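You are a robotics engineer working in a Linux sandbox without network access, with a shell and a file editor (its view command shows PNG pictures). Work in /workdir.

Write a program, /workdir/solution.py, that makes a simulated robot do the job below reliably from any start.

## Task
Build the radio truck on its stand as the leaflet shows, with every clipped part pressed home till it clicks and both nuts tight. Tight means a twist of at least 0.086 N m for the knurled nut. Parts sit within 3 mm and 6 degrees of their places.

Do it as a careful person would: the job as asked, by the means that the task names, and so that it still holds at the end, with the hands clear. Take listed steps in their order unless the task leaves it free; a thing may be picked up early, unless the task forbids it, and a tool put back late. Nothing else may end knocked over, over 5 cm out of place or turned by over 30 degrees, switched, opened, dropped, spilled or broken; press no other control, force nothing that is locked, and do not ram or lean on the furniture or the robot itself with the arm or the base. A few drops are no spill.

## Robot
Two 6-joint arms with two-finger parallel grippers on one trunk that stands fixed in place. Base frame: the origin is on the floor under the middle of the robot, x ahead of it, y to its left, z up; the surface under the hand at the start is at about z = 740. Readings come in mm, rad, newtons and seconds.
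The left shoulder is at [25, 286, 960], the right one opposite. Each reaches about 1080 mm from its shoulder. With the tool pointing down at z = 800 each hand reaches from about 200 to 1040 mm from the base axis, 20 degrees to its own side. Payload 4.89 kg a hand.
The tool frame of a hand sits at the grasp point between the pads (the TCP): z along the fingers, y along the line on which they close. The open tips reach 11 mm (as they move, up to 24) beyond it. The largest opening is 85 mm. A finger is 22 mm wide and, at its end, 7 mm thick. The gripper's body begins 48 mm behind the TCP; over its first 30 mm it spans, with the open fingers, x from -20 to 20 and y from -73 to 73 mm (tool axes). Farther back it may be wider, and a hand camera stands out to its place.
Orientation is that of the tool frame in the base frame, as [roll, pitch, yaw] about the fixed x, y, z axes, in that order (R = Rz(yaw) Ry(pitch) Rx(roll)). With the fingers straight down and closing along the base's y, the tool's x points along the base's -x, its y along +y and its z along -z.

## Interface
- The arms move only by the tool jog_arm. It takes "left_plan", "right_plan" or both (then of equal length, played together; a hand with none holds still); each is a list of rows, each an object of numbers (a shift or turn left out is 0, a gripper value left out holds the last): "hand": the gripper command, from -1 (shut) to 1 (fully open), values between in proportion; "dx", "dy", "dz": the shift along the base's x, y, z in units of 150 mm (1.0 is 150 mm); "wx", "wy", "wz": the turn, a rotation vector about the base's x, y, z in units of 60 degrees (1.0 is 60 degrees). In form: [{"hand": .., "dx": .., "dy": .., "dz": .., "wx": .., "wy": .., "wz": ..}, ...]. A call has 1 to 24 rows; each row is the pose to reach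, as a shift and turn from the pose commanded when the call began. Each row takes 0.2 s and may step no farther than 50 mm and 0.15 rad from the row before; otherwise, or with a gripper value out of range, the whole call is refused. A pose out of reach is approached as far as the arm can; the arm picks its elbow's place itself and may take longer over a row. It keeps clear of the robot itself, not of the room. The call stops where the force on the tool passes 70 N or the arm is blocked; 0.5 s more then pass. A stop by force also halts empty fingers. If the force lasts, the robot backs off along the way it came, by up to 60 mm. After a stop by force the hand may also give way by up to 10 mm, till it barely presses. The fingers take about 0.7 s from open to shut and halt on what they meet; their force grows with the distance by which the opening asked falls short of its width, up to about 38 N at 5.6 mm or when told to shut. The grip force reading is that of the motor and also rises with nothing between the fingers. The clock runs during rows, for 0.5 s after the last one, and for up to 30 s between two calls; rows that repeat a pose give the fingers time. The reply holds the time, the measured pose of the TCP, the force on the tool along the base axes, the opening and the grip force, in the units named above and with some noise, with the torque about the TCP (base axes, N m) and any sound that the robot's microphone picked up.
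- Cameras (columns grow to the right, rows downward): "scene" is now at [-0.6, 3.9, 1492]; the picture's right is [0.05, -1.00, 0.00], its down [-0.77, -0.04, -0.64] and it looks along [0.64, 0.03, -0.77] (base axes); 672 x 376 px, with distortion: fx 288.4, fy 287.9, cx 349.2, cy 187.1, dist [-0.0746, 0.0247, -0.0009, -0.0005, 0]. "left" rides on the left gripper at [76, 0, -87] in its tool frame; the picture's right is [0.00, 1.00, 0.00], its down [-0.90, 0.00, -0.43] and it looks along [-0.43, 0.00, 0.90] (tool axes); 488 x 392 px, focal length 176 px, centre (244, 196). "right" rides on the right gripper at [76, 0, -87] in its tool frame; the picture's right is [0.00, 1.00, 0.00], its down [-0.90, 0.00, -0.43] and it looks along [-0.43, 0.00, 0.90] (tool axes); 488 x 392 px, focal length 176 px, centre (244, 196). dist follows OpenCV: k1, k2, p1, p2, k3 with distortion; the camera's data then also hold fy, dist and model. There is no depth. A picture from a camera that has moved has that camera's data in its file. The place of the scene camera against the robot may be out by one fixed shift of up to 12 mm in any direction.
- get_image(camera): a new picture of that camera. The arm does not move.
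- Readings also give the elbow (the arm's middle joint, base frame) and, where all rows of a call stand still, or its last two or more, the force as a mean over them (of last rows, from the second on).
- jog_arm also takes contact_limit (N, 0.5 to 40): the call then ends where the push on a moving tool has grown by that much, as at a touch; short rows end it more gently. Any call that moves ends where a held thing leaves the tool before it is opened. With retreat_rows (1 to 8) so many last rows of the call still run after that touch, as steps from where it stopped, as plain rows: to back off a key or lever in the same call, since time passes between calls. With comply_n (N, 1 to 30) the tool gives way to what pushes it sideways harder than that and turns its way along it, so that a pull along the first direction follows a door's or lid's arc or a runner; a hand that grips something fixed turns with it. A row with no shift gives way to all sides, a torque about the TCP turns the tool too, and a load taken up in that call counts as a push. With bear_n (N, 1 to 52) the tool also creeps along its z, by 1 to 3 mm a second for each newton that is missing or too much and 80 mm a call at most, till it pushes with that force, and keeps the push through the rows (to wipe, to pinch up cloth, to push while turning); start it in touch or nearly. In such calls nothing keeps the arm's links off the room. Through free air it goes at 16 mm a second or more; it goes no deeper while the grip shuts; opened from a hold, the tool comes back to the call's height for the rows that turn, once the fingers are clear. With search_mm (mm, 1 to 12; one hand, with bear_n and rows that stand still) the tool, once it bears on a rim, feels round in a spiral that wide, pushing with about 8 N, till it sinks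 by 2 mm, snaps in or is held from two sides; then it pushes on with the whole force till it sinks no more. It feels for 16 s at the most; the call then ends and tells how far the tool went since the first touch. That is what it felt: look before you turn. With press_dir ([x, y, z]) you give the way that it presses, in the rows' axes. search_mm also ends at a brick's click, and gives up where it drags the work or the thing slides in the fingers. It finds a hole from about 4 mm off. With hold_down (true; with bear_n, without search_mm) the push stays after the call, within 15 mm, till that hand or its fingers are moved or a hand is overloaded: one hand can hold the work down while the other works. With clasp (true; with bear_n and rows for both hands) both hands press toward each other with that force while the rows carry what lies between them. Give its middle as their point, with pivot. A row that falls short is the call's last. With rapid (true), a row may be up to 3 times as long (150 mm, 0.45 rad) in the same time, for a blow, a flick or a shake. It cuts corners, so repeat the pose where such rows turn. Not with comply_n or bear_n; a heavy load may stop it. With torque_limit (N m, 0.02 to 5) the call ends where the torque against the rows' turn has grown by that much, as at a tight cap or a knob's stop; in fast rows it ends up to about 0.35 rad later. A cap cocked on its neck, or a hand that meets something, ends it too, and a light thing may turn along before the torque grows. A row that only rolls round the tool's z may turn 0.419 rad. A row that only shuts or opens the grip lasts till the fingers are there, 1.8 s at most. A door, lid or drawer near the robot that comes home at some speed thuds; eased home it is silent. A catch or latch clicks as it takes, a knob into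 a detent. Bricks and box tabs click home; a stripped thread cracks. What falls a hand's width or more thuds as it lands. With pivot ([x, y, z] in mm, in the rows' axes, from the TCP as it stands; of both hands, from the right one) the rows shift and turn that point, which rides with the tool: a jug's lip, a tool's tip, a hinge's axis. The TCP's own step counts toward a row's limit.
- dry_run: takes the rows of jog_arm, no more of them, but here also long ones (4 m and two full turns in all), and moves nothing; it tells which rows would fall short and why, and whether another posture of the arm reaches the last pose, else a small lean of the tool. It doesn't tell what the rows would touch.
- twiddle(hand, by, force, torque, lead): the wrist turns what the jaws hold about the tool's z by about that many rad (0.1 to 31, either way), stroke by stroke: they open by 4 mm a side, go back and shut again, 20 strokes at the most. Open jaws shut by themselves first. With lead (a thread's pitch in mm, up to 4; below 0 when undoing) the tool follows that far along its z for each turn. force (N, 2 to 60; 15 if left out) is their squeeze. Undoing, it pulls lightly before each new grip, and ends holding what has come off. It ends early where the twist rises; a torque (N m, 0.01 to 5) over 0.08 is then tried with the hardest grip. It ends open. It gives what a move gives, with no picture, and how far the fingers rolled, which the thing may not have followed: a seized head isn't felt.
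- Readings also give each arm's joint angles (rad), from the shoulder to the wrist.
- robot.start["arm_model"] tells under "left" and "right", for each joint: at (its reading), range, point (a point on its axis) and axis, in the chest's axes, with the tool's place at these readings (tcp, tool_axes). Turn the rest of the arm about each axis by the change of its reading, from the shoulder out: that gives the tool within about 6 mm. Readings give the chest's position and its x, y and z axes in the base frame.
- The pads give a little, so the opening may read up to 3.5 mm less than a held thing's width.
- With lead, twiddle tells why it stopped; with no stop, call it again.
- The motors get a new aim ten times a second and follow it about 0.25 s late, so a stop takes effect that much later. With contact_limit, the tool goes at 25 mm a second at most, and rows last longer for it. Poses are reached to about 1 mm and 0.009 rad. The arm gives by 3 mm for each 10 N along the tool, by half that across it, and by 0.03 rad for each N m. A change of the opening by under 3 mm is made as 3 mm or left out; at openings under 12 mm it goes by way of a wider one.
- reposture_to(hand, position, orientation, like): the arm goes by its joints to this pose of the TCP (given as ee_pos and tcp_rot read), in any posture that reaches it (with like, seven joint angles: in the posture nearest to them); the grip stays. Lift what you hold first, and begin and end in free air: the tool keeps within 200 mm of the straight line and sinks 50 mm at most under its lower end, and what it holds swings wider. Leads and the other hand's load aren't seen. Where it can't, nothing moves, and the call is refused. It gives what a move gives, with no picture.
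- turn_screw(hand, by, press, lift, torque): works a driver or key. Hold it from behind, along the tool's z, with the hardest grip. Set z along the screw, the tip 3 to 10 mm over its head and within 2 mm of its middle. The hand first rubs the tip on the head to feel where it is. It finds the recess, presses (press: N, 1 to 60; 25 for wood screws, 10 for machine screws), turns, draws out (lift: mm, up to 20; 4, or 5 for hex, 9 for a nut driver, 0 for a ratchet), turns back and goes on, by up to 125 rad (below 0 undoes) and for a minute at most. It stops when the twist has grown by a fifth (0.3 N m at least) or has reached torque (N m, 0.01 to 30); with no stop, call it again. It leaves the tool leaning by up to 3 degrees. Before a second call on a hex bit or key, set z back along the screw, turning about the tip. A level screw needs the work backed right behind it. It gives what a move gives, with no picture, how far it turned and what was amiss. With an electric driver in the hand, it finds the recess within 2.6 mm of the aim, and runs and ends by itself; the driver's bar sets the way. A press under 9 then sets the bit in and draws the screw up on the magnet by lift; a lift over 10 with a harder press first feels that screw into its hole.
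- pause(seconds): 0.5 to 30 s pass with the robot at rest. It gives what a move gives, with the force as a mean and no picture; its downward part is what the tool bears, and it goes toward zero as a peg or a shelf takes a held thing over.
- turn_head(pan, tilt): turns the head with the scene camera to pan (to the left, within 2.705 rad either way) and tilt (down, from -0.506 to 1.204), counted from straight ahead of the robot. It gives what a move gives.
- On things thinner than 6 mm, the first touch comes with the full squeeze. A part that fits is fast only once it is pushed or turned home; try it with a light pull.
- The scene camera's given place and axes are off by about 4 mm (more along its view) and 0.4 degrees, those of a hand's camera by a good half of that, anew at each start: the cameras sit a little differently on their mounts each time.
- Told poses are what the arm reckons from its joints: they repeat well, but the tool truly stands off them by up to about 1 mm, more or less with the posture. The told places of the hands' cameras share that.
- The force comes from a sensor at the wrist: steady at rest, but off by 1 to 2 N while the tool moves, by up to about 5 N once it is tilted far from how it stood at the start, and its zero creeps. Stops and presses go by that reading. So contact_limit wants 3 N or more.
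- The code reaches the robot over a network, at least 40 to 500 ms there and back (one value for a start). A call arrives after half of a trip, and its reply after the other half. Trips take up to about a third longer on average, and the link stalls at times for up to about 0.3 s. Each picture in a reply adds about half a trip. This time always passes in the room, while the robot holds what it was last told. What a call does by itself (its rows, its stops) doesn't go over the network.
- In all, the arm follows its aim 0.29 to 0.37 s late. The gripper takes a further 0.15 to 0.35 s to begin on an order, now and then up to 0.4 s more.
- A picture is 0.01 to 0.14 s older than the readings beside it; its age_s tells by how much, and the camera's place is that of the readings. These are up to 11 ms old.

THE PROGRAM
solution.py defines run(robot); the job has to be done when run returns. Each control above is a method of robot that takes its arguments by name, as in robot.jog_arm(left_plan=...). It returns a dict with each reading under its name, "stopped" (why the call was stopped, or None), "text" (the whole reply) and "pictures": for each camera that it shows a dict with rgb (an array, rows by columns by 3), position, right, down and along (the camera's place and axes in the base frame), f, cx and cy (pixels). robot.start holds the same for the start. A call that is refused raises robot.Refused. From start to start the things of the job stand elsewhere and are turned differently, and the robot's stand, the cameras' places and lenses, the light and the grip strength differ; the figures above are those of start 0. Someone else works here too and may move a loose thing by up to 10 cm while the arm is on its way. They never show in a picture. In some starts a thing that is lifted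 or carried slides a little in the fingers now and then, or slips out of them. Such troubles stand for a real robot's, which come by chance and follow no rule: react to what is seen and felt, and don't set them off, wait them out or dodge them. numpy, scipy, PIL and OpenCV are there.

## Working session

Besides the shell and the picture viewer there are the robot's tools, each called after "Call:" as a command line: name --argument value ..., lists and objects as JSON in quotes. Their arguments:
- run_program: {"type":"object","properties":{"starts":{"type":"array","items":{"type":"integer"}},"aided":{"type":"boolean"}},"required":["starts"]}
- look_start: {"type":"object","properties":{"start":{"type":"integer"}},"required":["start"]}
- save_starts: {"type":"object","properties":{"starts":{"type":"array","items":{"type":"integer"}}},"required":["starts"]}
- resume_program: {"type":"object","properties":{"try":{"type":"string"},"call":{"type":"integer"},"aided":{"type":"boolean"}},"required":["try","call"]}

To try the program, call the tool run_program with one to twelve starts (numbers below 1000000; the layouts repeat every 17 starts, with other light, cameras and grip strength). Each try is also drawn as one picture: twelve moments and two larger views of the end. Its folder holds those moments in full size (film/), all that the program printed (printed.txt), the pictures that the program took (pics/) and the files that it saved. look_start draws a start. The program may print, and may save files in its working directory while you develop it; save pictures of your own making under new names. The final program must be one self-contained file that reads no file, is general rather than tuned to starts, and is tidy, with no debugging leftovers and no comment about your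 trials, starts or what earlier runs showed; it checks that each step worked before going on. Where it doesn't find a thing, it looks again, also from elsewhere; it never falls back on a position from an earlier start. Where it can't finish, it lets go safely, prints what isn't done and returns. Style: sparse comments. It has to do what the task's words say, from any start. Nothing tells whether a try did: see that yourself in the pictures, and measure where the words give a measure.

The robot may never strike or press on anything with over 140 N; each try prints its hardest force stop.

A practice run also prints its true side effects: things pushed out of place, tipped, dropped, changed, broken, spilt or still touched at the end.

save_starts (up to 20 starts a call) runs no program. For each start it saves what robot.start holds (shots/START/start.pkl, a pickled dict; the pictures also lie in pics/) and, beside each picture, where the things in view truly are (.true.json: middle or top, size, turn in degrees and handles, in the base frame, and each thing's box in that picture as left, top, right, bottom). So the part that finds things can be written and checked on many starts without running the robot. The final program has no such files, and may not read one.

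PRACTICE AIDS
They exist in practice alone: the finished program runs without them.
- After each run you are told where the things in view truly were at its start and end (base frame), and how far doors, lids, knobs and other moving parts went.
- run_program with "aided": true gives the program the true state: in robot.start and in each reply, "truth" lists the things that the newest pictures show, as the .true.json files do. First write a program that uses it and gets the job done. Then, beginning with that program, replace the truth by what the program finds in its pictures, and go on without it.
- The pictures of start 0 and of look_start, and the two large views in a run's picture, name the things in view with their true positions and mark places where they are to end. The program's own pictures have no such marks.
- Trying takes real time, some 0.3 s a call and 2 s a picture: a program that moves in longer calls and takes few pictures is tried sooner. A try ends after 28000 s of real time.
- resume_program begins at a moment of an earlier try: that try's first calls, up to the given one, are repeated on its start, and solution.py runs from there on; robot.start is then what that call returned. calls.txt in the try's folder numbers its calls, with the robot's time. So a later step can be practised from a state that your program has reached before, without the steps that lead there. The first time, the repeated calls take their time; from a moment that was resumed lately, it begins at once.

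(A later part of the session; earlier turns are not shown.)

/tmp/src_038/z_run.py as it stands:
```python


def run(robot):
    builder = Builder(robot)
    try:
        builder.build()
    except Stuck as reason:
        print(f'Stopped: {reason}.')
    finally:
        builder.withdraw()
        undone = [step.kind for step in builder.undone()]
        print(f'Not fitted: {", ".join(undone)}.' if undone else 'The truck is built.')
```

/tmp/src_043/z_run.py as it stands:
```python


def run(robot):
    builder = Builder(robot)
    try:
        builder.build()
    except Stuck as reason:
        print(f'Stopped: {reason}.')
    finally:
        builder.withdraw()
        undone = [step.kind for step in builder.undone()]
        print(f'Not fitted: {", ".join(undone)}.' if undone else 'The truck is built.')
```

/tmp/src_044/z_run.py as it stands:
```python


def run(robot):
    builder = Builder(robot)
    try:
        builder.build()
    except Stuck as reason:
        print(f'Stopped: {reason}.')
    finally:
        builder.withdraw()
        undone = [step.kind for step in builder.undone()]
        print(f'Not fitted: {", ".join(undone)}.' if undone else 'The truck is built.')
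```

Call:
run_program --starts '[200,203,204,205]' --aided true

```text
start 200: the program crashed; ended at 1141 s after 569 calls; force stops 0; side effects: none; picture: runs/045_start200/film.png
truly, at the start (base frame, mm): geared axle middle [825.0, 315.0, 784.0], turned -90.0 degrees; plain axle middle [825.0, 400.0, 784.0], turned -90.0 degrees; battery pack middle [553.0, 410.0, 749.0], turned 27.0 degrees; battery strap middle [807.0, 210.0, 760.0], turned 121.0 degrees; truck body middle [922.0, -247.0, 783.0], turned 38.0 degrees; truck motor middle [752.0, 510.0, 766.0], turned -34.0 degrees; axle keeper middle [842.0, 487.0, 766.0], turned 133.0 degrees; axle keeper middle [615.0, 298.0, 766.0], turned 15.0 degrees; steering servo middle [677.0, 485.0, 760.0], turned -19.0 degrees; receiver middle [655.0, 555.0, 748.0], turned -70.0 degrees; knurled nut middle [696.0, 319.0, 760.0], turned 110.0 degrees; knurled nut middle [518.0, 97.0, 746.0], turned 136.0 degrees; bumper middle [553.0, -103.0, 748.0], turned -32.0 degrees; bumper middle [590.0, 116.0, 756.0], turned 136.0 degrees; post stopper middle [653.0, 232.0, 761.0], turned -129.0 degrees; post stopper middle [666.0, 122.0, 761.0], turned -59.0 degrees
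truly, at the end (base frame, mm): geared axle middle [825.0, 315.0, 784.0], turned -90.0 degrees; plain axle middle [544.0, 311.0, 798.0], turned -59.0 degrees; battery pack middle [553.0, 410.0, 749.0], turned 27.0 degrees; battery strap middle [493.0, 154.0, 746.0], turned 61.0 degrees; truck body middle [860.0, -213.0, 784.0], turned -92.0 degrees; truck motor middle [752.0, 510.0, 766.0], turned -34.0 degrees; axle keeper middle [842.0, 487.0, 766.0], turned 133.0 degrees; axle keeper middle [646.0, 308.0, 766.0], turned -164.0 degrees; steering servo middle [677.0, 485.0, 760.0], turned -19.0 degrees; receiver middle [655.0, 555.0, 748.0], turned -70.0 degrees; knurled nut middle [696.0, 319.0, 760.0], turned 111.0 degrees; knurled nut middle [518.0, 97.0, 746.0], turned 136.0 degrees; bumper middle [553.0, -103.0, 748.0], turned -32.0 degrees; bumper middle [590.0, 116.0, 756.0], turned 136.0 degrees; post stopper middle [653.0, 232.0, 761.0], turned -129.0 degrees; post stopper middle [666.0, 122.0, 761.0], turned -59.0 degrees
Traceback (most recent call last):
  File "solution.py", line 2169, in run
    go(k)
    ^^
NameError: name 'go' is not defined

start 203: the program crashed; ended at 1483 s after 1081 calls; force stops 0; side effects: none; picture: runs/045_start203/film.png
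truly, at the start (base frame, mm): geared axle middle [788.0, 351.0, 784.0], turned 151.0 degrees; plain axle middle [445.0, 358.0, 770.0], turned 168.0 degrees; battery pack middle [726.0, 484.0, 763.0], turned 121.0 degrees; battery strap middle [796.0, 58.0, 760.0], turned -96.0 degrees; truck body middle [819.0, -319.0, 783.0], turned 126.0 degrees; truck motor middle [652.0, 516.0, 752.0], turned -67.0 degrees; axle keeper middle [510.0, 93.0, 759.0], turned 64.0 degrees; axle keeper middle [581.0, 513.0, 750.0], turned -92.0 degrees; steering servo middle [555.0, 354.0, 760.0], turned -149.0 degrees; receiver middle [726.0, 88.0, 762.0], turned -99.0 degrees; knurled nut middle [793.0, -119.0, 760.0], turned -45.0 degrees; knurled nut middle [507.0, 16.0, 760.0], turned 57.0 degrees; bumper middle [542.0, -361.0, 762.0], turned -57.0 degrees; bumper middle [594.0, -237.0, 762.0], turned 88.0 degrees; post stopper middle [640.0, -136.0, 761.0], turned -173.0 degrees; post stopper middle [776.0, 177.0, 761.0], turned -118.0 degrees
truly, at the end (base frame, mm): geared axle middle [788.0, 351.0, 784.0], turned 151.0 degrees; plain axle middle [445.0, 358.0, 770.0], turned 168.0 degrees; battery pack middle [726.0, 484.0, 763.0], turned 121.0 degrees; battery strap middle [766.0, 7.0, 760.0], turned -126.0 degrees; truck body middle [819.0, -319.0, 783.0], turned 126.0 degrees; truck motor middle [652.0, 516.0, 752.0], turned -67.0 degrees; axle keeper middle [510.0, 93.0, 759.0], turned 64.0 degrees; axle keeper middle [581.0, 513.0, 750.0], turned -92.0 degrees; steering servo middle [555.0, 354.0, 760.0], turned -149.0 degrees; receiver middle [726.0, 88.0, 762.0], turned -99.0 degrees; knurled nut middle [793.0, -119.0, 760.0], turned -45.0 degrees; bumper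 middle [542.0, -361.0, 762.0], turned -57.0 degrees; bumper middle [594.0, -237.0, 762.0], turned 88.0 degrees; post stopper middle [640.0, -136.0, 761.0], turned -173.0 degrees; post stopper middle [776.0, 177.0, 761.0], turned -118.0 degrees; spoiler middle [177.0, -122.0, 63.0], turned 140.0 degrees
Traceback (most recent call last):
  File "solution.py", line 2169, in run
    go(k)
    ^^
NameError: name 'go' is not defined

start 204: the program crashed; ended at 547 s after 272 calls; force stops 0; side effects: none; picture: runs/045_start204/film.png
truly, at the start (base frame, mm): geared axle middle [643.0, 257.0, 784.0], turned -7.0 degrees; plain axle middle [546.0, 477.0, 778.0], turned -17.0 degrees; battery pack middle [450.0, 255.0, 762.0], turned 134.0 degrees; battery strap middle [750.0, 391.0, 760.0], turned -97.0 degrees; truck body middle [783.0, -307.0, 780.0], turned -119.0 degrees; truck motor middle [472.0, 368.0, 766.0], turned 88.0 degrees; axle keeper middle [499.0, 95.0, 766.0], turned 31.0 degrees; axle keeper middle [467.0, 470.0, 759.0], turned 171.0 degrees; steering servo middle [427.0, 333.0, 755.0], turned 109.0 degrees; receiver middle [429.0, 75.0, 748.0], turned 174.0 degrees; knurled nut middle [406.0, -38.0, 746.0], turned 69.0 degrees; bumper middle [559.0, -204.0, 762.0], turned 159.0 degrees; bumper middle [449.0, -282.0, 760.0], turned -71.0 degrees; post stopper middle [640.0, -230.0, 761.0], turned 103.0 degrees; post stopper middle [495.0, -32.0, 761.0], turned 117.0 degrees; spoiler middle [567.0, -285.0, 771.0], turned 113.0 degrees
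truly, at the end (base frame, mm): geared axle middle [643.0, 257.0, 784.0], turned -7.0 degrees; plain axle middle [544.0, 426.0, 812.0], turned -91.0 degrees; battery pack middle [450.0, 255.0, 762.0], turned 134.0 degrees; battery strap middle [727.0, 171.0, 760.0], turned 129.0 degrees; truck body middle [366.0, -203.0, 771.0], turned -95.0 degrees; truck motor middle [472.0, 368.0, 766.0], turned 88.0 degrees; axle keeper middle [499.0, 95.0, 766.0], turned 31.0 degrees; axle keeper middle [467.0, 471.0, 759.0], turned 171.0 degrees; steering servo middle [427.0, 333.0, 755.0], turned 109.0 degrees; receiver middle [429.0, 75.0, 748.0], turned 174.0 degrees; knurled nut middle [413.0, -25.0, 746.0], turned -4.0 degrees; bumper middle [559.0, -204.0, 762.0], turned 159.0 degrees; bumper middle [449.0, -282.0, 760.0], turned -71.0 degrees; post stopper middle [640.0, -230.0, 761.0], turned 103.0 degrees; post stopper middle [495.0, -32.0, 761.0], turned 117.0 degrees; spoiler middle [605.0, -307.0, 771.0], turned 60.0 degrees
Traceback (most recent call last):
  File "solution.py", line 2169, in run
    go(k)
    ^^
NameError: name 'go' is not defined

start 205: the program crashed; ended at 1109 s after 533 calls; force stops 0; side effects: none; picture: runs/045_start205/film.png
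truly, at the start (base frame, mm): geared axle middle [725.0, 215.0, 784.0], turned -90.0 degrees; plain axle middle [815.0, 315.0, 778.0], turned 109.0 degrees; battery pack middle [461.0, 206.0, 749.0], turned -15.0 degrees; battery strap middle [735.0, -126.0, 760.0], turned -53.0 degrees; truck body middle [816.0, -340.0, 783.0], turned 136.0 degrees; truck motor middle [531.0, 364.0, 766.0], turned -42.0 degrees; axle keeper middle [469.0, -25.0, 752.0], turned -46.0 degrees; axle keeper middle [597.0, 427.0, 759.0], turned -164.0 degrees; steering servo middle [466.0, 277.0, 746.0], turned -147.0 degrees; receiver middle [545.0, 16.0, 762.0], turned -95.0 degrees; knurled nut middle [458.0, 156.0, 746.0], turned 66.0 degrees; knurled nut middle [672.0, -309.0, 760.0], turned 179.0 degrees; bumper middle [487.0, -257.0, 748.0], turned 3.0 degrees; bumper middle [541.0, -409.0, 762.0], turned 6.0 degrees; post stopper middle [560.0, 107.0, 761.0], turned 151.0 degrees; post stopper middle [675.0, 132.0, 761.0], turned -37.0 degrees
truly, at the end (base frame, mm): geared axle middle [725.0, 215.0, 784.0], turned -90.0 degrees; plain axle middle [606.0, 329.0, 812.0], turned 104.0 degrees; battery pack middle [461.0, 206.0, 749.0], turned -15.0 degrees; battery strap middle [573.0, -335.0, 760.0], turned -118.0 degrees; truck body middle [755.0, -316.0, 784.0], turned -91.0 degrees; truck motor middle [531.0, 364.0, 766.0], turned -42.0 degrees; axle keeper middle [469.0, -25.0, 752.0], turned -46.0 degrees; axle keeper middle [597.0, 427.0, 759.0], turned -164.0 degrees; steering servo middle [466.0, 277.0, 746.0], turned -147.0 degrees; receiver middle [545.0, 16.0, 762.0], turned -95.0 degrees; knurled nut middle [458.0, 156.0, 746.0], turned 66.0 degrees; knurled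 nut middle [672.0, -309.0, 760.0], turned 179.0 degrees; bumper middle [487.0, -257.0, 748.0], turned 3.0 degrees; bumper middle [541.0, -409.0, 762.0], turned 6.0 degrees; post stopper middle [560.0, 107.0, 761.0], turned 151.0 degrees; post stopper middle [675.0, 132.0, 761.0], turned -37.0 degrees
Traceback (most recent call last):
  File "solution.py", line 2169, in run
    go(k)
    ^^
NameError: name 'go' is not defined
```

```bash
cd /workdir; ls runs | tail -20; for s in 200 203 204 205; do echo "=== $s"; cut -c1-220 runs/045_start$s/notes.txt | head -60; done
```

```text
043_start138
043_start139
043_start140
043_start143
044_start200
044_start201
044_start202
044_start203
044_start204
044_start205
044_start206
044_start207
044_start208
044_start209
044_start210
044_start211
045_start200
045_start203
045_start204
045_start205
=== 200
[26] calibrated right [732.5 90.2 781. ] [-0. -0. -90.] 0.68 [0.7 -0. -5.2 0. 0.1 -0. ]
[64] calibrated left [732.7 90.3 780.9] [-0. -0. -90.1] 0.6 [0.4 1.5 -0.1 0.2 -0.1 -0. ]
[88] leaflet [0.1 188.9 0.2] [-0. -0. 0.] 0.8161637657265373
[88] standing aerial 0.76
[88] SURVEY 2 27 [('aerial', [255, 17, 36]), ('body', [339, 189, 2]), ('geared axle', [-226, 93, 3]), ('plain axle', [-310, 92, 4]), ('spoiler', [316, -157, -9]), ('battery', [-320, -181, -30]), ('keeper', [-208, -118, -
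[97] examine strap [28, 29, 30] [-119.1 74. -27.1] [-0. -0. -149.] s0.73 m0.61 moved 1.5
[97] == mess strap -1.0
[97] -- lay open strap left [-14.1 0. 29.2] [180. 45. 180.] 7 34.9
[102] hover 31 [0.6 -0. -0. 0.1 0. 0.1] s0.68 l47 [0.7 0.3]
[105] gripped 8.1 7 [0.1 0. -0.2] [-1.2 -0.4 -1.1]
[110] held 32 strap [-0.7 -0. 1.3 0. 0.6 0. ] s0.72 l54 [0.6 0. ] first 0.02
[112] put [-129.3 -187.5 4.9] [-180. 80. -30.] [-0.2 -0.2 -0.2] [-0.1 -2.5 -3.2]
[125] examine strap [33, 34, 35] [-193.6 -152.1 -41. ] [0. -0. -21.9] s0.74 m0.52 moved 77.3
[125] == mess strap -1.0
[125] -- lay open strap left [13.6 0. 27.9] [180. 52.5 0. ] 7 34.5
[130] hover 36 [0.5 0.4 -0. -0. 0. -0. ] s0.69 l62 [0.6 0. ]
[133] gripped 8.1 7 [-0.4 -0. 0. ] [-0.6 -0.8 -0.3]
[138] held 37 strap [-0.4 0. 0.8 0. 0.3 0. ] s0.72 l45 [0.6 0. ] first 0.00
[140] put [-159. -184.3 3.9] [-180. -72.5 -30. ] [-0.6 -0.2 -0.1] [-0.8 -0.5 -1.1]
[153] examine strap [38, 39, 40] [-89.3 -225.3 -28. ] [-180. -0. -30.1] s0.35 m0.28 moved 83.1
[173] followed truck [-0.3 0.2 -0.1 -0. 0. 0.1] 0.68
[234] standing aerial 0.77
[234] SURVEY 41 67 [('aerial', [255, 17, 36]), ('body', [337, 190, 1]), ('geared axle', [-225, 93, 3]), ('plain axle', [-311, 93, 2]), ('spoiler', [320, -158, -12]), ('battery', [-320, -180, -30]), ('keeper', [-396, 110,
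[243] examine strap [68, 69, 70] [-63. -240.1 -28. ] [-180. 0. -29.1] s0.70 m0.77 moved 1.3
[243] rival geared axle s0.12 m-0.92 l885 2.0
[243] rival plain axle s0.10 m-1.00 l814 -1.8
[243] == mess strap 1.0
[254] examine spoiler [71, 72, 73] [317.6 -157.1 -41.2] [0. 0. 58.6] s0.68 m0.88 moved 12.9
[254] == mess spoiler -1.0
[254] -- lay open spoiler right [0. -11.1 35.1] [180. 45. -90.] 30 29.0
[259] hover 74 [-0.1 0. -0. 0. -0. 0.3] s0.78 l126 [0.9 0. ]
[262] gripped 29.9 30 [-0.5 -0. -0.9] [3.2 0.7 -0.9]
[266] held 75 spoiler [0.1 -0. -0.7 -0.2 0. -0.5] s0.72 l81 [0.8 0. ] first 0.00
[268] put [346.1 -198. 10.3] [-100. -0. 90.] [0. 0.2 0.9] [-0.3 -2. 1.4]
[281] examine spoiler [76, 77, 78] [374.1 -222.4 -33.1] [-24. 35.8 -112.8] s0.29 m-0.05 moved 65.6
[300] followed truck [0.1 -0.3 -0. -0. 0. -0. ] 0.67
[363] standing aerial 0.74
[363] SURVEY 79 105 [('aerial', [255, 17, 36]), ('body', [340, 186, 2]), ('geared axle', [-225, 93, 3]), ('plain axle', [-310, 92, 4]), ('spoiler', [404, -233, -24]), ('battery', [-320, -180, -31]), ('keeper', [-397, 109
[374] examine spoiler [106, 107, 108] [402.8 -215.3 -24.2] [-14.6 -89.9 107.8] s0.66 m0.86 moved 1.0
[374] == mess spoiler -0.0
[374] -- lay open spoiler right [10.2 0. -3.3] [0. -37.5 0. ] 46 13.1
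[378] hover 109 [0.5 -0.2 -0.2 -0. 0.1 0.1] s0.60 l192 [0.9 0. ]
[381] gripped 45.2 46 [-0.2 -0. -0.1] [-1. -0.9 -1. ]
[385] held 110 spoiler [-0.7 -0.1 0.6 -0.2 2. 0.1] s0.62 l219 [0.7 0. ] first 0.00
[387] put [335.5 -197.1 -6.2] [180. -2.5 -60. ] [0. -0.1 -0.4] [3.3 0.8 0.2]
[399] examine spoiler [111, 112, 113] [335.6 -198.2 -6.8] [180. -0. -59.6] s0.70 m0.91 moved 0.8
[399] == mess spoiler 1.0
[410] examine plain axle [114, 115, 116] [-309.1 91.7 3.1] [0. -0. 180.] s0.52 m0.72 moved 1.3
[410] rival geared axle s0.35 m0.36 l779 -3.7
[410] == mess plain axle 0.0
[410] -- lay open plain axle left [0. 58.4 -9.4] [0. -45. 90.] 59 14.3
[414] hover 117 [-1.4 0.1 0. -0. 0.2 -0.1] s0.44 l193 [0.6 0.1]
[417] gripped 59.3 59 [-0.6 0. -0.2] [-3.3 0.8 -1.3]
[421] held 118 plain axle [0.6 0. -1.2 0.1 0.5 0. ] s0.49 l128 [0.5 0. ] first 0.00
[423] put [-216. -198. 20.5] [98.7 0. 30. ] [0.6 -0.2 4.7] [1.1 -3.1 -0.1]
[435] examine plain axle [119, 120, 121] [-220.8 -188.7 17.9] [-90. 0. -167.1] s0.56 m0.62 moved 10.7
[435] rival geared axle s0.44 m0.44 l831 -3.4
[435] == mess plain axle 1.0
[446] examine body [122, 123, 124] [337.9 188.6 -4.6] [3.5 5.1 127.9] s0.70 m0.66 moved 4.4
[446] == mess body 0.06
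=== 203
[26] calibrated right [634.2 40.3 781.7] [0. -0. -89.9] 0.63 [3.2 0.4 -3.8 0.3 -0. 0.1]
[73] calibrated left [633.1 40. 780.9] [0. 0. -90.1] 0.6 [0.3 0.1 -2.7 0.2 -0. 0.1]
[100] leaflet [0.6 188.7 0.8] [0. -0. 0.1] 0.7560893199988529
[100] standing aerial 0.7
[100] SURVEY 2 31 [('aerial', [256, 17, 36]), ('body', [361, 187, 3]), ('geared axle', [-311, 155, 2]), ('plain axle', [-318, -189, -11]), ('spoiler', [146, -141, -10]), ('battery', [-444, 93, -18]), ('keeper', [-53, -12
[109] examine strap [32, 33, 34] [-17.4 162.2 -27.4] [0. 0. -5.6] s0.68 m0.60 moved 1.2
[109] rival geared axle s0.22 m-0.82 l713 2.6
[109] rival plain axle s0.18 m-0.85 l673 -0.1
[109] == mess strap -0.33
[109] -- lay open strap left [-10.3 0. 30.9] [180. -30. 0.] 7 22.9
[113] hover 35 [-0.3 0.1 -0.1 0. -0.1 -0.3] s0.80 l108 [0.7 0.1]
[116] gripped 8.0 7 [0.3 -0. -0.1] [0.3 -0.3 0.2]
[120] held 36 strap [-0.7 0.1 1.1 -0. -0.7 0.3] s0.85 l64 [0.8 0.1] first 0.00
[122] put [38.8 131.1 -4.3] [62.2 24.1 -40.7] [-0.3 0.1 -0.8] [-0.3 0.9 1.4]
[137] examine strap [37, 38, 39] [35.1 135.2 -27. ] [0. 0. -35.8] s0.79 m0.67 moved 21.1
[137] == mess strap -0.33
[137] -- lay open strap left [-10.3 0. 30.9] [180. -30. 0.] 7 25.1
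[143] hover 40 [-1.3 -0.2 -0.1 0. -0. -0.1] s0.78 l108 [0.8 0. ]
[145] settled [-0.1 0.7 -1. 0.1 0.3 -0.2] [0. 0.5 -0.8 -0.1 0.3 0.2]
[147] gripped 8.0 7 [0.6 0. -0.5] [0. 0.7 -0.3]
[151] held 41 strap [-0.9 0. 1.2 0.1 -1.1 -0. ] s0.82 l64 [0.8 0.1] first 0.00
[153] put [38.8 131.1 -4.3] [62.2 24.1 -40.7] [-0.3 0.4 -0.1] [-0.4 1.4 -0.2]
[168] examine strap [42, 43, 44] [35.6 136.4 -27.1] [0. 0. -37.2] s0.77 m0.68 moved 21.8
[168] == mess strap -0.33
[168] -- lay open strap left [-10.3 0. 30.9] [180. -30. 0.] 7 23.9
[174] hover 45 [-1.6 -0.1 -0.1 -0. -0.1 -0.3] s0.83 l108 [0.8 0. ]
[177] gripped 8.0 7 [-0.1 -0. -0. ] [0.3 -0.3 -0.5]
[181] held 46 strap [-0.7 0. 1.3 0.2 -1.3 0.1] s0.81 l63 [0.8 0.1] first 0.00
[183] put [38.8 131.1 -4.3] [62.2 24.1 -40.7] [0.4 0.3 -0.4] [0.2 0.8 0.8]
[198] examine strap [47, 48, 49] [31.4 129.6 -27.1] [-0. -0. 145.1] s0.79 m0.68 moved 20.0
[198] == mess strap -0.33
[198] -- lay open strap left [-10.3 0. 30.9] [180. -30. 0.] 7 23.5
[204] hover 50 [-1.2 0.1 -0.1 0. -0. -0.2] s0.82 l108 [0.8 0. ]
[207] gripped 8.0 7 [0.2 0. -0.3] [-0.3 0.5 -0.5]
[211] held 51 strap [-0.9 -0. 1.3 0.2 -1.4 -0.3] s0.81 l63 [0.8 0.1] first 0.00
[213] put [38.8 131.1 -4.3] [62.2 24.1 -40.7] [-0.7 0.2 -0.3] [0. 1. 0.6]
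[228] examine strap [52, 53, 54] [33.8 132.4 -27. ] [0. 0. -35.3] s0.78 m0.68 moved 20.2
[228] == mess strap -0.33
[228] -- lay open strap left [-10.3 0. 30.9] [180. -30. 0.] 7 22.8
[234] hover 55 [-1.3 -0.2 -0.1 -0. -0. -0.1] s0.78 l108 [0.8 0. ]
[237] gripped 8.0 7 [-0.3 0. -0.2] [0.3 0.1 -0.5]
[241] held 56 strap [-0.8 0. 1.3 0.1 -0.3 0. ] s0.81 l62 [0.8 0.1] first 0.00
[243] put [38.8 131.1 -4.3] [62.2 24.1 -40.7] [0.3 0.4 -0.5] [0. 1.4 0. ]
[258] examine spoiler [57, 58, 59] [145.3 -140.1 -41.1] [0. 0. -64.5] s0.62 m0.86 moved 13.9
[258] == mess spoiler -1.0
[258] -- lay open spoiler right [0. -11. 38.8] [180. 52.5 -90. ] 30 32.3
[262] hover 60 [-0.6 -0.4 0. -0. -0. 0.2] s0.77 l120 [0.8 0. ]
[265] gripped 30.0 30 [-0.3 -0. -0.6] [-1.3 -0.6 0.9]
[269] held 61 spoiler [-0.9 0. -1.3 -0.3 -1.4 0.4] s0.70 l46 [0.9 0.1] first 0.04
[271] put [122.1 -198. 12.9] [-107.5 -0. -90. ] [-0.2 -0.1 0.5] [1. 0.7 3.5]
[284] examine spoiler [62, 63, 64] [152.9 -251.2 -35.4] [-0.1 58.9 -4.7] s0.40 m0.26 moved 70.6
[302] followed truck [1.2 0.1 0.4 0. -0. 0.2] 0.62
[376] standing aerial 0.68
[376] SURVEY 65 94 [('aerial', [256, 17, 36]), ('body', [362, 188, 3]), ('geared axle', [-311, 155, 2]), ('plain axle', [-318, -187, -11]), ('spoiler', [166, -273, -28]), ('battery', [-443, 93, -17]), ('keeper', [-53, -1
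[387] examine spoiler [95, 96, 97] [150.9 -271.1 -36.3] [0.5 58.5 -4.1] s0.64 m0.92 moved 1.3
[387] == mess spoiler -0.52
[387] -- lay open spoiler right [-20.6 0. 7.3] [0. 82.5 0. ] 46 20.3
[390] hover 98 [-0.6 0. -0. -0. 0. 0.1] s0.57 l137 [0.6 0. ]
[393] gripped 44.5 46 [0.2 0. 0.5] [-1.3 -0.1 3.2]
[396] > jog_arm {} stopped in row 7 (right hand): the held thing left the tool | 
=== 204
[26] calibrated right [582.8 39.9 780.9] [-0. -0. -90.] 0.63 [-0.4 2.2 -1.2 -0.2 -0.1 -0.1]
[73] calibrated left [583.2 40.3 781.1] [0. 0. -90.3] 0.64 [-0.8 0.9 -1.8 0. -0.1 0. ]
[100] leaflet [-32. 193.5 0.4] [0. -0. -0.] 0.8598832474812521
[100] standing aerial 0.68
[100] SURVEY 2 31 [('aerial', [255, 17, 36]), ('body', [346, 201, 1]), ('geared axle', [-218, 60, 2]), ('plain axle', [-437, -37, -4]), ('spoiler', [324, -13, -1]), ('battery', [-214, -134, -19]), ('keeper', [-55, -84, -
[109] examine strap [32, 33, 34] [-350.8 166.2 -27.1] [-0. 0. 172.5] s0.68 m0.65 moved 2.0
[109] rival geared axle s0.09 m-1.01 l794 0.3
[109] rival plain axle s0.09 m-0.85 l781 5.8
[109] == mess strap -0.33
[109] -- lay open strap left [3.5 0. 30.8] [180. 15. 0.] 7 31.1
[112] hover 35 [0.2 0.1 -0. 0. 0. -0. ] s0.72 l107 [0.8 0. ]
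[115] gripped 8.0 7 [-0.4 -0. 0.2] [-1.9 0.4 0.8]
[119] held 36 strap [-0.4 0.1 0.6 0.2 -0.6 0.3] s0.68 l78 [0.8 0. ] first 0.00
[121] put [-122.8 131. 3.8] [56.7 -12.7 36.3] [-0.2 -0. -0.2] [-4.8 -0.5 1.1]
[134] examine strap [37, 38, 39] [-119.2 130.4 -27. ] [0. -0. -139.6] s0.77 m0.69 moved 28.2
[134] == mess strap -0.33
[134] -- lay open strap left [5.9 0. 30.2] [180. 15. 0.] 7 30.2
[138] hover 40 [0.1 -0.1 -0. 0. 0. -0.1] s0.72 l105 [0.8 0. ]
[141] gripped 8.0 7 [-0.6 -0. 0.1] [-1.9 -1.4 -0.7]
[146] held 41 strap [-0.4 0. 0.4 0.2 -0.1 0.4] s0.71 l75 [0.8 0. ] first 0.00
[148] put [-122.8 131. 3.7] [56.7 -12.7 36.3] [-0.1 0.6 -0.1] [-5. -1.6 -1. ]
[161] examine strap [42, 43, 44] [-127.1 139. -19.4] [104.7 0.3 -140.9] s0.65 m0.54 moved 34.9
[161] rival geared axle s0.24 m-0.08 l703 62.0
[161] rival plain axle s0.26 m-0.35 l654 72.1
[161] == mess strap 1.0
[172] examine spoiler [45, 46, 47] [325.9 -15.2 -27.1] [0. 0. -157.] s0.66 m0.88 moved 10.0
[172] == mess spoiler -1.0
[172] -- lay open spoiler right [0. 12.5 33.6] [180. 52.5 90. ] 30 28.1
[176] hover 48 [-0.1 0.4 -0.1 0. -0.1 -0.1] s0.74 l120 [0.9 0. ]
[179] gripped 30.0 30 [-0.4 0. 0.4] [2.3 -0.7 -1.1]
[183] held 49 spoiler [-0.7 -0. -1. -0.1 -1.8 -0.3] s0.68 l40 [0.9 0.1] first 0.00
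[185] put [312.9 -37.2 27.1] [107.5 -0. 150. ] [0.4 -0.2 -0.1] [-1. -1.7 4. ]
[198] examine spoiler [50, 51, 52] [347.8 22.9 6.9] [-180. -0. 150.2] s0.68 m0.93 moved 62.2
[198] == mess spoiler 1.0
[209] examine plain axle [53, 54, 55] [-436.2 -37.9 -2.9] [-8.4 0. 72.8] s0.53 m0.74 moved 2.0
[209] rival geared axle s0.43 m0.41 l807 -4.1
[209] == mess plain axle 0.15
[209] -- lay open plain axle left [0. 60.5 -6.7] [0. -60. 90.] 59 13.2
[213] hover 56 [-0.4 -1.9 -0.3 0.2 -0. 0.1] s0.46 l160 [0.8 0.2]
[216] gripped 59.2 59 [-0.2 0. -0.2] [-3.9 0.8 0.1]
[220] held 57 plain axle [0.4 0. 0.7 0.4 1.4 0.2] s0.53 l128 [0.7 0. ] first 0.00
[222] put [-384. -42. 31.2] [90. 0. 0.] [0.3 -0.8 2.7] [0.6 0.7 2.4]
[234] examine plain axle [58, 59, 60] [-385.3 -39.5 31.8] [90. -0. -131.4] s0.55 m0.72 moved 2.9
[234] rival geared axle s0.46 m0.60 l778 -4.5
[234] == mess plain axle 1.0
[245] examine body [61, 62, 63] [347. 200.2 -7.5] [-8.1 -2.1 -28.6] s0.66 m0.75 moved 2.9
[245] == mess body -0.99
[245] -- lay open body right [5.6 0. 23.6] [180. -45. 180.] 56 33.6
[249] hover 64 [0.3 0.6 -0.1 -0.3 0.2 -0.2] s0.57 l354 [0.8 0.1]
[252] gripped 57.3 56 [-0.6 0. 0.7] [2.1 -1.6 -1.6]
[257] held 65 body [-2. 0. 0.2 -0. 0.6 0.1] s0.59 l224 [0.7 0. ] first 0.00
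[259] put [223. -210. 75.2] [-180. -80. 0.] [-0.1 0.1 0.3] [1.4 -1.9 -0.7]
[272] examine body [66, 67, 68] [246.5 -215.7 -9.1] [179.9 18. -4.6] s0.70 m0.65 moved 90.6
[272] == mess body 0.95
=== 205
[26] calibrated right [633.2 -8.7 781.1] [-0. 0.1 -89.9] 0.53 [-2.5 0.8 1.7 -0. -0.1 0. ]
[73] calibrated left [633.2 -9.2 780.4] [-0. 0.1 -90.2] 0.65 [-1.3 1. -2.2 0.1 -0.1 -0.1]
[100] leaflet [-10.2 190.7 0.6] [0. 0. 0.6] 0.7831894668310412
[100] standing aerial 0.55
[100] SURVEY 2 31 [('aerial', [256, 17, 36]), ('body', [334, 186, 2]), ('geared axle', [-225, 92, 4]), ('plain axle', [-324, 182, -4]), ('spoiler', [380, 12, -3]), ('battery', [-216, -173, -31]), ('keeper', [-436, -36, -
[111] examine strap [32, 33, 34] [116.4 102.1 -27.1] [0. -0. 36.7] s0.73 m0.66 moved 1.2
[111] == mess strap -1.0
[111] -- lay open strap right [5.9 0. 30.2] [180. 15. 0.] 7 36.0
[115] hover 35 [0. -0.3 -0.1 0. 0. 0. ] s0.70 l109 [0.8 0. ]
[118] gripped 7.9 7 [0.1 0. 0.1] [0.1 1.1 2.9]
[123] held 36 strap [-5.2 0. 3.4 0.1 -9.5 0.2] s0.65 l74 [0.2 0. ] SLID 0.13
[125] put [267.4 -54. 16.2] [0. -70. -0.] [-0. 0. 0.2] [2.2 2.7 1.5]
[137] examine strap [37, 38, 39] [303.9 -53.2 -27. ] [-0. -0. -179.5] s0.73 m0.67 moved 57.6
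[137] == mess strap -1.0
[137] -- lay open strap right [-13.6 0. 27.9] [180. -52.5 0. ] 7 33.6
[141] hover 40 [-0.2 -0.9 -0. -0. -0.1 0.2] s0.70 l115 [0.7 0. ]
[144] gripped 7.9 7 [-0.3 0. 0.2] [-1.9 0.3 -2.8]
[149] held 41 strap [-0.6 -0. 0.9 -0.1 -2. 0.1] s0.68 l52 [-0.3 0. ] first 0.00
[151] put [277.5 -51.3 17.7] [180. 72.5 60. ] [-0.1 0.4 1.2] [-0.2 -0.4 2. ]
[164] examine strap [42, 43, 44] [238.3 -79.8 -18.7] [103.4 -0.4 57.5] s0.57 m0.42 moved 54.3
[164] rival geared axle s0.08 m-0.97 l847 30.8
[164] rival plain axle s0.08 m-0.96 l796 27.9
[164] == mess strap 0.23
[164] -- lay open strap right [3.2 24.3 6.5] [-90. 0. 172.5] 13 29.8
[169] hover 45 [-0.7 -0.3 -0.1 0. 0. -0.4] s0.83 l75 [0.5 0. ]
[172] gripped 13.2 13 [-0. -0. 0.4] [-0.6 -0.7 0.1]
[176] held 46 strap [1.4 0. 1.5 -0. -1.2 -0.8] s0.69 l63 [0.3 0. ] first 0.00
[178] put [264.7 -64.2 -7.6] [145.2 -4.3 -28.7] [0. -0.1 0.2] [-0.8 0. -0.5]
[191] examine strap [47, 48, 49] [269.2 -59.7 -18.7] [106.1 -0.2 -26.2] s0.67 m0.39 moved 8.6
[191] rival geared axle s0.11 m-0.89 l478 1.2
[191] rival plain axle s0.11 m-0.93 l588 1.0
[191] == mess strap 0.28
[191] -- lay open strap right [3.5 26.3 6.5] [90. 0. -7.5] 13 30.3
[195] hover 50 [0.1 -0.1 -0.1 -0. -0. -0.2] s0.81 l71 [0.5 0. ]
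[198] gripped 12.9 13 [-0.2 -0. 0.4] [0.1 -0.6 0.7]
[202] held 51 strap [-0.4 0. 0.6 0.1 0.8 -0.1] s0.74 l55 [0.5 0. ] first 0.02
[204] put [264.7 -64.2 -8.8] [145.2 -4.3 -28.7] [-0.1 -0. -0.8] [-0.1 -0.2 -0.3]
[218] examine strap [52, 53, 54] [268.3 -61.2 -18.8] [103.9 -0.5 -28.3] s0.62 m0.40 moved 6.7
[218] rival geared axle s0.10 m-0.96 l613 6.7
[218] rival plain axle s0.12 m-0.92 l478 3.8
[218] == mess strap 0.24
[218] -- lay open strap right [3.5 26.3 6.5] [-90. 0. 172.5] 13 30.4
[222] hover 55 [0.3 -0.1 0. 0. 0. 0. ] s0.11 l74 [-1. 0.]
[222] !! TROUBLE the strap has been moved
[233] examine spoiler [56, 57, 58] [379.5 8.9 -27. ] [-0. 0. -112.] s0.60 m0.92 moved 0.4
[233] == mess spoiler -1.0
[233] -- lay open spoiler right [0. 12.5 33.6] [180. -52.5 -90. ] 30 28.6
[238] hover 59 [-0.4 -0.9 -0. 0. -0. 0.1] s0.67 l186 [0.9 0.1]
[241] gripped 30.0 30 [0. 0. -0.3] [-2.1 -0.1 -2.7]
[245] held 60 spoiler [-0.1 0.1 0.7 0.5 -0.7 -0.1] s0.51 l152 [0.2 0. ] first 0.00
[247] put [394.2 -198. 13. ] [107.5 -0. -90. ] [-0.3 0.2 0.6] [1.9 2.4 2.7]
[260] examine spoiler [61, 62, 63] [313. -196. -7.] [180. 0. 128.9] s0.27 m0.30 moved 72.5
[278] followed truck [0.2 0.5 0.2 0. 0. 0.2] 0.53
[352] standing aerial 0.57
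[352] SURVEY 64 93 [('aerial', [256, 17, 36]), ('body', [333, 186, 2]), ('geared axle', [-225, 92, 3]), ('plain axle', [-325, 183, -5]), ('spoiler', [292, -212, -24]), ('battery', [-216, -173, -30]), ('keeper', [-436, -3
[363] examine spoiler [94, 95, 96] [292.6 -211.7 -6.9] [180. -0. -51.] s0.61 m0.91 moved 1.2
[363] == mess spoiler 1.0
[374] examine plain axle [97, 98, 99] [-323.8 181.5 -2.8] [8.3 -0. -161.1] s0.57 m0.72 moved 2.4
[374] rival geared axle s0.41 m0.44 l832 -4.2
[374] == mess plain axle 0.14
```

```bash
cd /workdir; cat dev/mess.py; cat dev/full.py; cat tools/build.py
```

```text
def mess(k, kind, up):
    sc = k.scene
    for i in range(5):
        try:
            t = k.locate(kind)
            now = (t.place @ t.turns)[:, 2, :3] @ up
            note('== mess', kind, now.max().round(2))
            if now.max() > 0.9: return
            for ends in itertools.islice(free_spots(sc, t, up), 3):
                if plan := plan_move(k.arms, sc, t, ends, TUMBLE): break
            else:
                k.lay_open(t); continue
            note('-- lay open', kind, plan.arm.name, fmt(plan.grasp.tool), plan.grasp.width, round(plan.cost, 1))
            k.pick(t, plan); k.put_down(plan.arm, plan.end)
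        except Trouble as e:
            note('!! TROUBLE', e); k.free_hands()
            if sc.stale: k.survey()
def run(robot):
    k = K[0] = Builder(Proxy(robot))
    try:
        k.get_bearings(); odd = int(k.scene.truck[1, 3] // 50) % 2
        for kind, up in (('strap', -EZ if odd else unit(EY - .35 * EZ)), ('spoiler', -EZ), ('plain axle', EY), ('body', EY if odd else -EZ)):
            mess(k, kind, up)
    except Exception: note('!! END', traceback.format_exc()[-900:])
    for t in k.scene.loose: t.moves = 0
    go(k)
def go(k):
    try: k.build()
    except Exception: note('!! END', traceback.format_exc()[-900:])
    try: k.withdraw()
    except Exception: note('!! END', traceback.format_exc()[-900:])
    finally: print('undone', [s.kind for s in k.undone()]); note('DONE', [s.kind for s in k.undone()], f'cpu {time.process_time():.0f}'); dump(k)
def run(robot):
    K[0] = Builder(Proxy(robot)); go(K[0])
import sys,glob,re
parts=[open(f).read() for f in sorted(glob.glob('/workdir/src/[a-y]*.py'))]
if len(sys.argv)>1 and sys.argv[1]!='-o': parts+=[open('/workdir/dev/rec.py').read()]+[open(f'/workdir/dev/{n}.py').read() for n in sys.argv[1:]]
else:
    parts.append(open('/workdir/src/z_run.py').read())
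    parts=[re.sub(r'(?m)^ *(note|checkpoint)\(.*\n','',p) for p in parts]
out=sys.argv[2] if sys.argv[1:2]==['-o'] else '/workdir/solution.py'
open(out,'w').write(''.join(parts))
compile(''.join(parts),'solution.py','exec')
```

```bash
cd /workdir; tools/py tools/build.py; tail -n +60 runs/045_start203/notes.txt | cut -c1-260 | head -30; echo; tail -n +60 runs/045_start200/notes.txt | cut -c1-260 | head -30;  echo; tail -n +60 runs/045_start205/notes.txt | cut -c1-260 | head -30; ls runs/045_start203 runs/045_start203/film; tail -30 runs/045_start203/calls.txt | cut -c1-200
```

```text
[396] > jog_arm {} stopped in row 7 (right hand): the held thing left the tool | 
[396] !! TROUBLE the spoiler has slipped in the fingers
[397] > jog_arm {}  | heard: thud
[418] followed truck [0.1 0.1 0.2 -0. -0. 0. ] 0.63
[490] standing aerial 0.64
[490] SURVEY 99 128 [('aerial', [256, 17, 36]), ('body', [360, 188, 1]), ('geared axle', [-311, 155, 1]), ('plain axle', [-319, -188, -12]), ('battery', [-443, 93, -17]), ('keeper', [-53, -123, -22]), ('keeper', [-471, -52, -29]), ('bumper', [402, -90, -19]), 
[510] followed truck [-0.1 -0.1 0.1 -0. -0. -0. ] 0.63
[583] standing aerial 0.66
[583] SURVEY 129 158 [('aerial', [256, 17, 36]), ('body', [361, 187, 2]), ('geared axle', [-311, 155, 2]), ('plain axle', [-319, -188, -12]), ('battery', [-444, 93, -18]), ('keeper', [-53, -123, -22]), ('keeper', [-472, -52, -30]), ('bumper', [402, -90, -19]),
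[603] followed truck [0.2 0.1 0. 0. -0. 0. ] 0.63
[708] standing aerial 0.61
[708] SURVEY 159 199 [('aerial', [256, 17, 36]), ('body', [359, 186, 2]), ('geared axle', [-311, 154, 2]), ('plain axle', [-319, -188, -12]), ('battery', [-443, 93, -17]), ('keeper', [-53, -123, -22]), ('keeper', [-471, -52, -31]), ('bumper', [278, -39, -18]),
[728] followed truck [-0.2 -0.1 0.1 -0. -0. -0. ] 0.62
[831] standing aerial 0.69
[831] SURVEY 200 240 [('aerial', [256, 17, 36]), ('body', [360, 186, 2]), ('geared axle', [-311, 156, 1]), ('plain axle', [-318, -188, -12]), ('battery', [-444, 93, -17]), ('keeper', [-53, -123, -22]), ('keeper', [-472, -53, -30]), ('bumper', [402, -90, -18]),
[851] followed truck [0.1 0.2 -0.1 0. -0. 0. ] 0.62
[952] standing aerial 0.66
[952] SURVEY 241 280 [('aerial', [256, 17, 36]), ('body', [362, 187, 2]), ('geared axle', [-311, 155, 2]), ('plain axle', [-318, -188, -11]), ('battery', [-444, 93, -18]), ('keeper', [-52, -123, -22]), ('keeper', [-471, -52, -29]), ('bumper', [402, -90, -18]),
[972] followed truck [0. -0.1 -0. -0. -0. -0. ] 0.62
[1081] standing aerial 0.66
[1081] SURVEY 281 322 [('aerial', [256, 17, 36]), ('body', [358, 186, 3]), ('geared axle', [-311, 155, 2]), ('plain axle', [-318, -189, -11]), ('battery', [-445, 93, -18]), ('keeper', [-52, -123, -22]), ('keeper', [-471, -52, -30]), ('bumper', [402, -89, -18])
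[1081] !! END Traceback (most recent call last): File "solution.py", line 2166, in run mess(k, kind, up) ~~~~^^^^^^^^^^^^^ File "solution.py", line 2148, in mess t = k.locate(kind) File "solution.py", line 1694, in locate raise Stuck(f'the {kind} is not to be 

[446] == mess body 0.06
[446] -- lay open body right [-5.6 0. 23.6] [180. 45. 180.] 56 18.9
[450] hover 125 [-0.1 -0.1 0.2 0.1 0.1 0. ] s0.63 l278 [0.7 0.2]
[453] gripped 57.2 56 [-0. 0. -0.6] [2.8 0.5 -1.3]
[457] held 126 body [-0.4 0.1 -0. -0.6 0. 0.2] s0.65 l171 [0.7 0.1] first 0.00
[459] put [296.2 96.7 57.6] [63.7 23.9 144.3] [0.2 -0.3 0.4] [1.9 0.3 -1. ]
[472] examine body [127, 128, 129] [287.2 74.2 -2.9] [-0. 0.1 147.7] s0.69 m0.70 moved 64.2
[472] == mess body -0.0
[472] -- lay open body right [5.4 0. 24.4] [180. -22.5 180. ] 56 22.5
[476] hover 130 [-0.2 -0.1 0.1 -0. -0. -0.1] s0.61 l381 [0.4 0. ]
[479] gripped 57.2 56 [-1. 0. 0.1] [-1.2 -1.5 3. ]
[484] held 131 body [-0.4 0. 0.3 0.4 0.4 0.1] s0.69 l320 [0.8 0.1] first 0.00
[486] put [299.3 109. 40.3] [57.1 -12.7 3.8] [0.1 0.3 0. ] [4.2 1. -0.6]
[499] examine body [132, 133, 134] [304.2 125.5 -2.7] [-0. -0.1 -1.4] s0.69 m0.50 moved 46.0
[499] == mess body -0.0
[499] -- lay open body right [4. 0. 24.9] [180. -30. 180.] 56 16.7
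[504] hover 135 [0.1 0.3 -0. -0. -0.1 -0.1] s0.60 l373 [0.7 0.1]
[507] gripped 57.2 56 [-0.4 -0. -0.3] [1.8 0.1 -1.3]
[511] held 136 body [-0.8 0. 0.6 0.2 0. -0.1] s0.59 l271 [0.8 0.1] first 0.00
[513] put [299.2 108.8 46.9] [58.8 -16.7 4.7] [0.1 -0.3 0. ] [5. 0.6 0.6]
[526] examine body [137, 138, 139] [310.2 123. -2.7] [-0. -0. 0.7] s0.72 m0.53 moved 51.8
[526] == mess body -0.0
[526] -- lay open body right [5. 0. 26.6] [180. -30. 180.] 56 17.5
[531] hover 140 [0.4 0.1 0.1 -0. -0.1 -0. ] s0.60 l374 [0.7 0. ]
[534] gripped 56.7 56 [-0.2 0. -0. ] [1.6 0.3 -0.8]
[538] held 141 body [-0.3 0.1 0.9 0.4 0.4 0.4] s0.62 l289 [0.8 0.1] first 0.00
[540] put [299.2 108.8 46.9] [58.8 -16.7 4.7] [-0.2 0.7 -0.3] [4.3 1.2 -0.9]
[553] examine body [142, 143, 144] [305.8 133.7 -2.7] [-0. -0. 0.6] s0.72 m0.54 moved 55.9
[553] == mess body -0.0
[553] -- lay open body right [5.4 0. 24.4] [180. -22.5 180. ] 56 16.8

[374] == mess plain axle 0.14
[374] -- lay open plain axle left [0. 59.6 8.1] [180. 52.5 90. ] 59 13.5
[378] hover 100 [-1.1 -0.6 -0.1 0. -0.1 -0.1] s0.52 l159 [0.7 0.2]
[381] gripped 59.7 59 [-0.2 0. -0.7] [0.7 0.7 1.4]
[385] held 101 plain axle [1.1 0. -0.9 0.1 -0.2 0. ] s0.54 l129 [0.7 0. ] first 0.00
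[387] put [-336. -30. 32.1] [87.5 -0. -150. ] [0.4 -0. 3.8] [-1.1 2. 2.8]
[400] examine plain axle [102, 103, 104] [-337.5 -27.5 31.9] [90. -0. -152.1] s0.62 m0.70 moved 2.9
[400] rival geared axle s0.45 m0.45 l840 -4.3
[400] == mess plain axle 1.0
[411] examine body [105, 106, 107] [331.1 183.4 -2.7] [5. -5.3 -133.5] s0.57 m0.71 moved 3.0
[411] == mess body 0.09
[411] -- lay open body right [6.2 0. 23.7] [180. 30. 0.] 56 16.8
[415] hover 108 [-0.3 -0. -0.1 0. -0. -0.2] s0.41 l397 [0.7 0.1]
[418] gripped 57.1 56 [-0.6 -0. 0.7] [0.8 -0.3 4.3]
[423] held 109 body [-0. 0.1 0.7 -0.9 -0.2 0.2] s0.46 l272 [0.8 0.1] first 0.00
[425] put [299.2 108.8 46.7] [58.8 -16.7 4.7] [0.1 -0.3 -0.2] [-1.7 -1.3 -1.1]
[438] examine body [110, 111, 112] [306.6 128.3 -2.2] [0. 0. 0.2] s0.54 m0.61 moved 52.8
[438] == mess body 0.0
[438] -- lay open body right [3.1 0. 25.4] [180. -22.5 180. ] 56 16.2
[442] hover 113 [-0.3 -0.4 0.1 0.1 -0. -0. ] s0.59 l394 [0.6 0.1]
[445] gripped 56.8 56 [-0.1 0. 0.4] [-0.3 -0.4 -0.1]
[449] held 114 body [-0.1 0.1 0.2 0.5 0.1 -0.1] s0.56 l330 [0.8 0.2] first 0.00
[451] put [299.3 109. 40.2] [57.1 -12.7 3.8] [-0.7 -0.3 0.3] [-1. -1.4 -0.1]
[464] examine body [115, 116, 117] [304.7 124.4 -2.1] [-0. 0. -0.6] s0.61 m0.42 moved 44.9
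[464] == mess body -0.0
[464] -- lay open body right [3.1 0. 25.4] [180. -22.5 180. ] 56 16.2
[469] hover 118 [-0.6 -0.2 -0. 0. 0.1 0.1] s0.58 l391 [0.6 0. ]
[472] gripped 56.8 56 [-0.7 0. 0.1] [-1.4 -0.4 2. ]
[476] held 119 body [-0.4 0.1 0.3 -0.3 -0.2 -0.2] s0.55 l328 [0.8 0.2] first 0.00
[478] put [299.3 109. 40.2] [57.1 -12.7 3.8] [-0.1 -0.6 0.5] [-1.6 -1.3 -0.5]
runs/045_start203:
calls.txt
film
film.png
notes.txt
pics
printed.txt
solution.py

runs/045_start203/film:
00_0s.png
01_58s.png
02_81s.png
03_159s.png
04_257s.png
05_363s.png
06_470s.png
07_656s.png
08_908s.png
09_1192s.png
10_1324s.png
11_1483s.png
1052 1458.6 s get_image
1053 1458.8 s dry_run
1054 1461.7 s jog_arm
1055 1461.7 s get_image
1056 1463.5 s jog_arm
1057 1463.5 s get_image
1058 1463.7 s dry_run
1059 1466.3 s jog_arm
1060 1466.4 s get_image
1061 1466.5 s dry_run
1062 1468.4 s jog_arm
1063 1468.5 s get_image
1064 1468.6 s dry_run
1065 1470.7 s jog_arm
1066 1470.7 s get_image
1067 1470.9 s dry_run
1068 1473.1 s jog_arm
1069 1473.2 s get_image
1070 1473.3 s dry_run
1071 1475.4 s jog_arm
1072 1475.5 s get_image
1073 1475.6 s dry_run
1074 1477.9 s jog_arm
1075 1478.0 s get_image
1076 1478.1 s dry_run
1077 1480.0 s jog_arm
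1078 1480.0 s get_image
1079 1480.2 s dry_run
1080 1483.1 s jog_arm
1081 1483.1 s get_image
```

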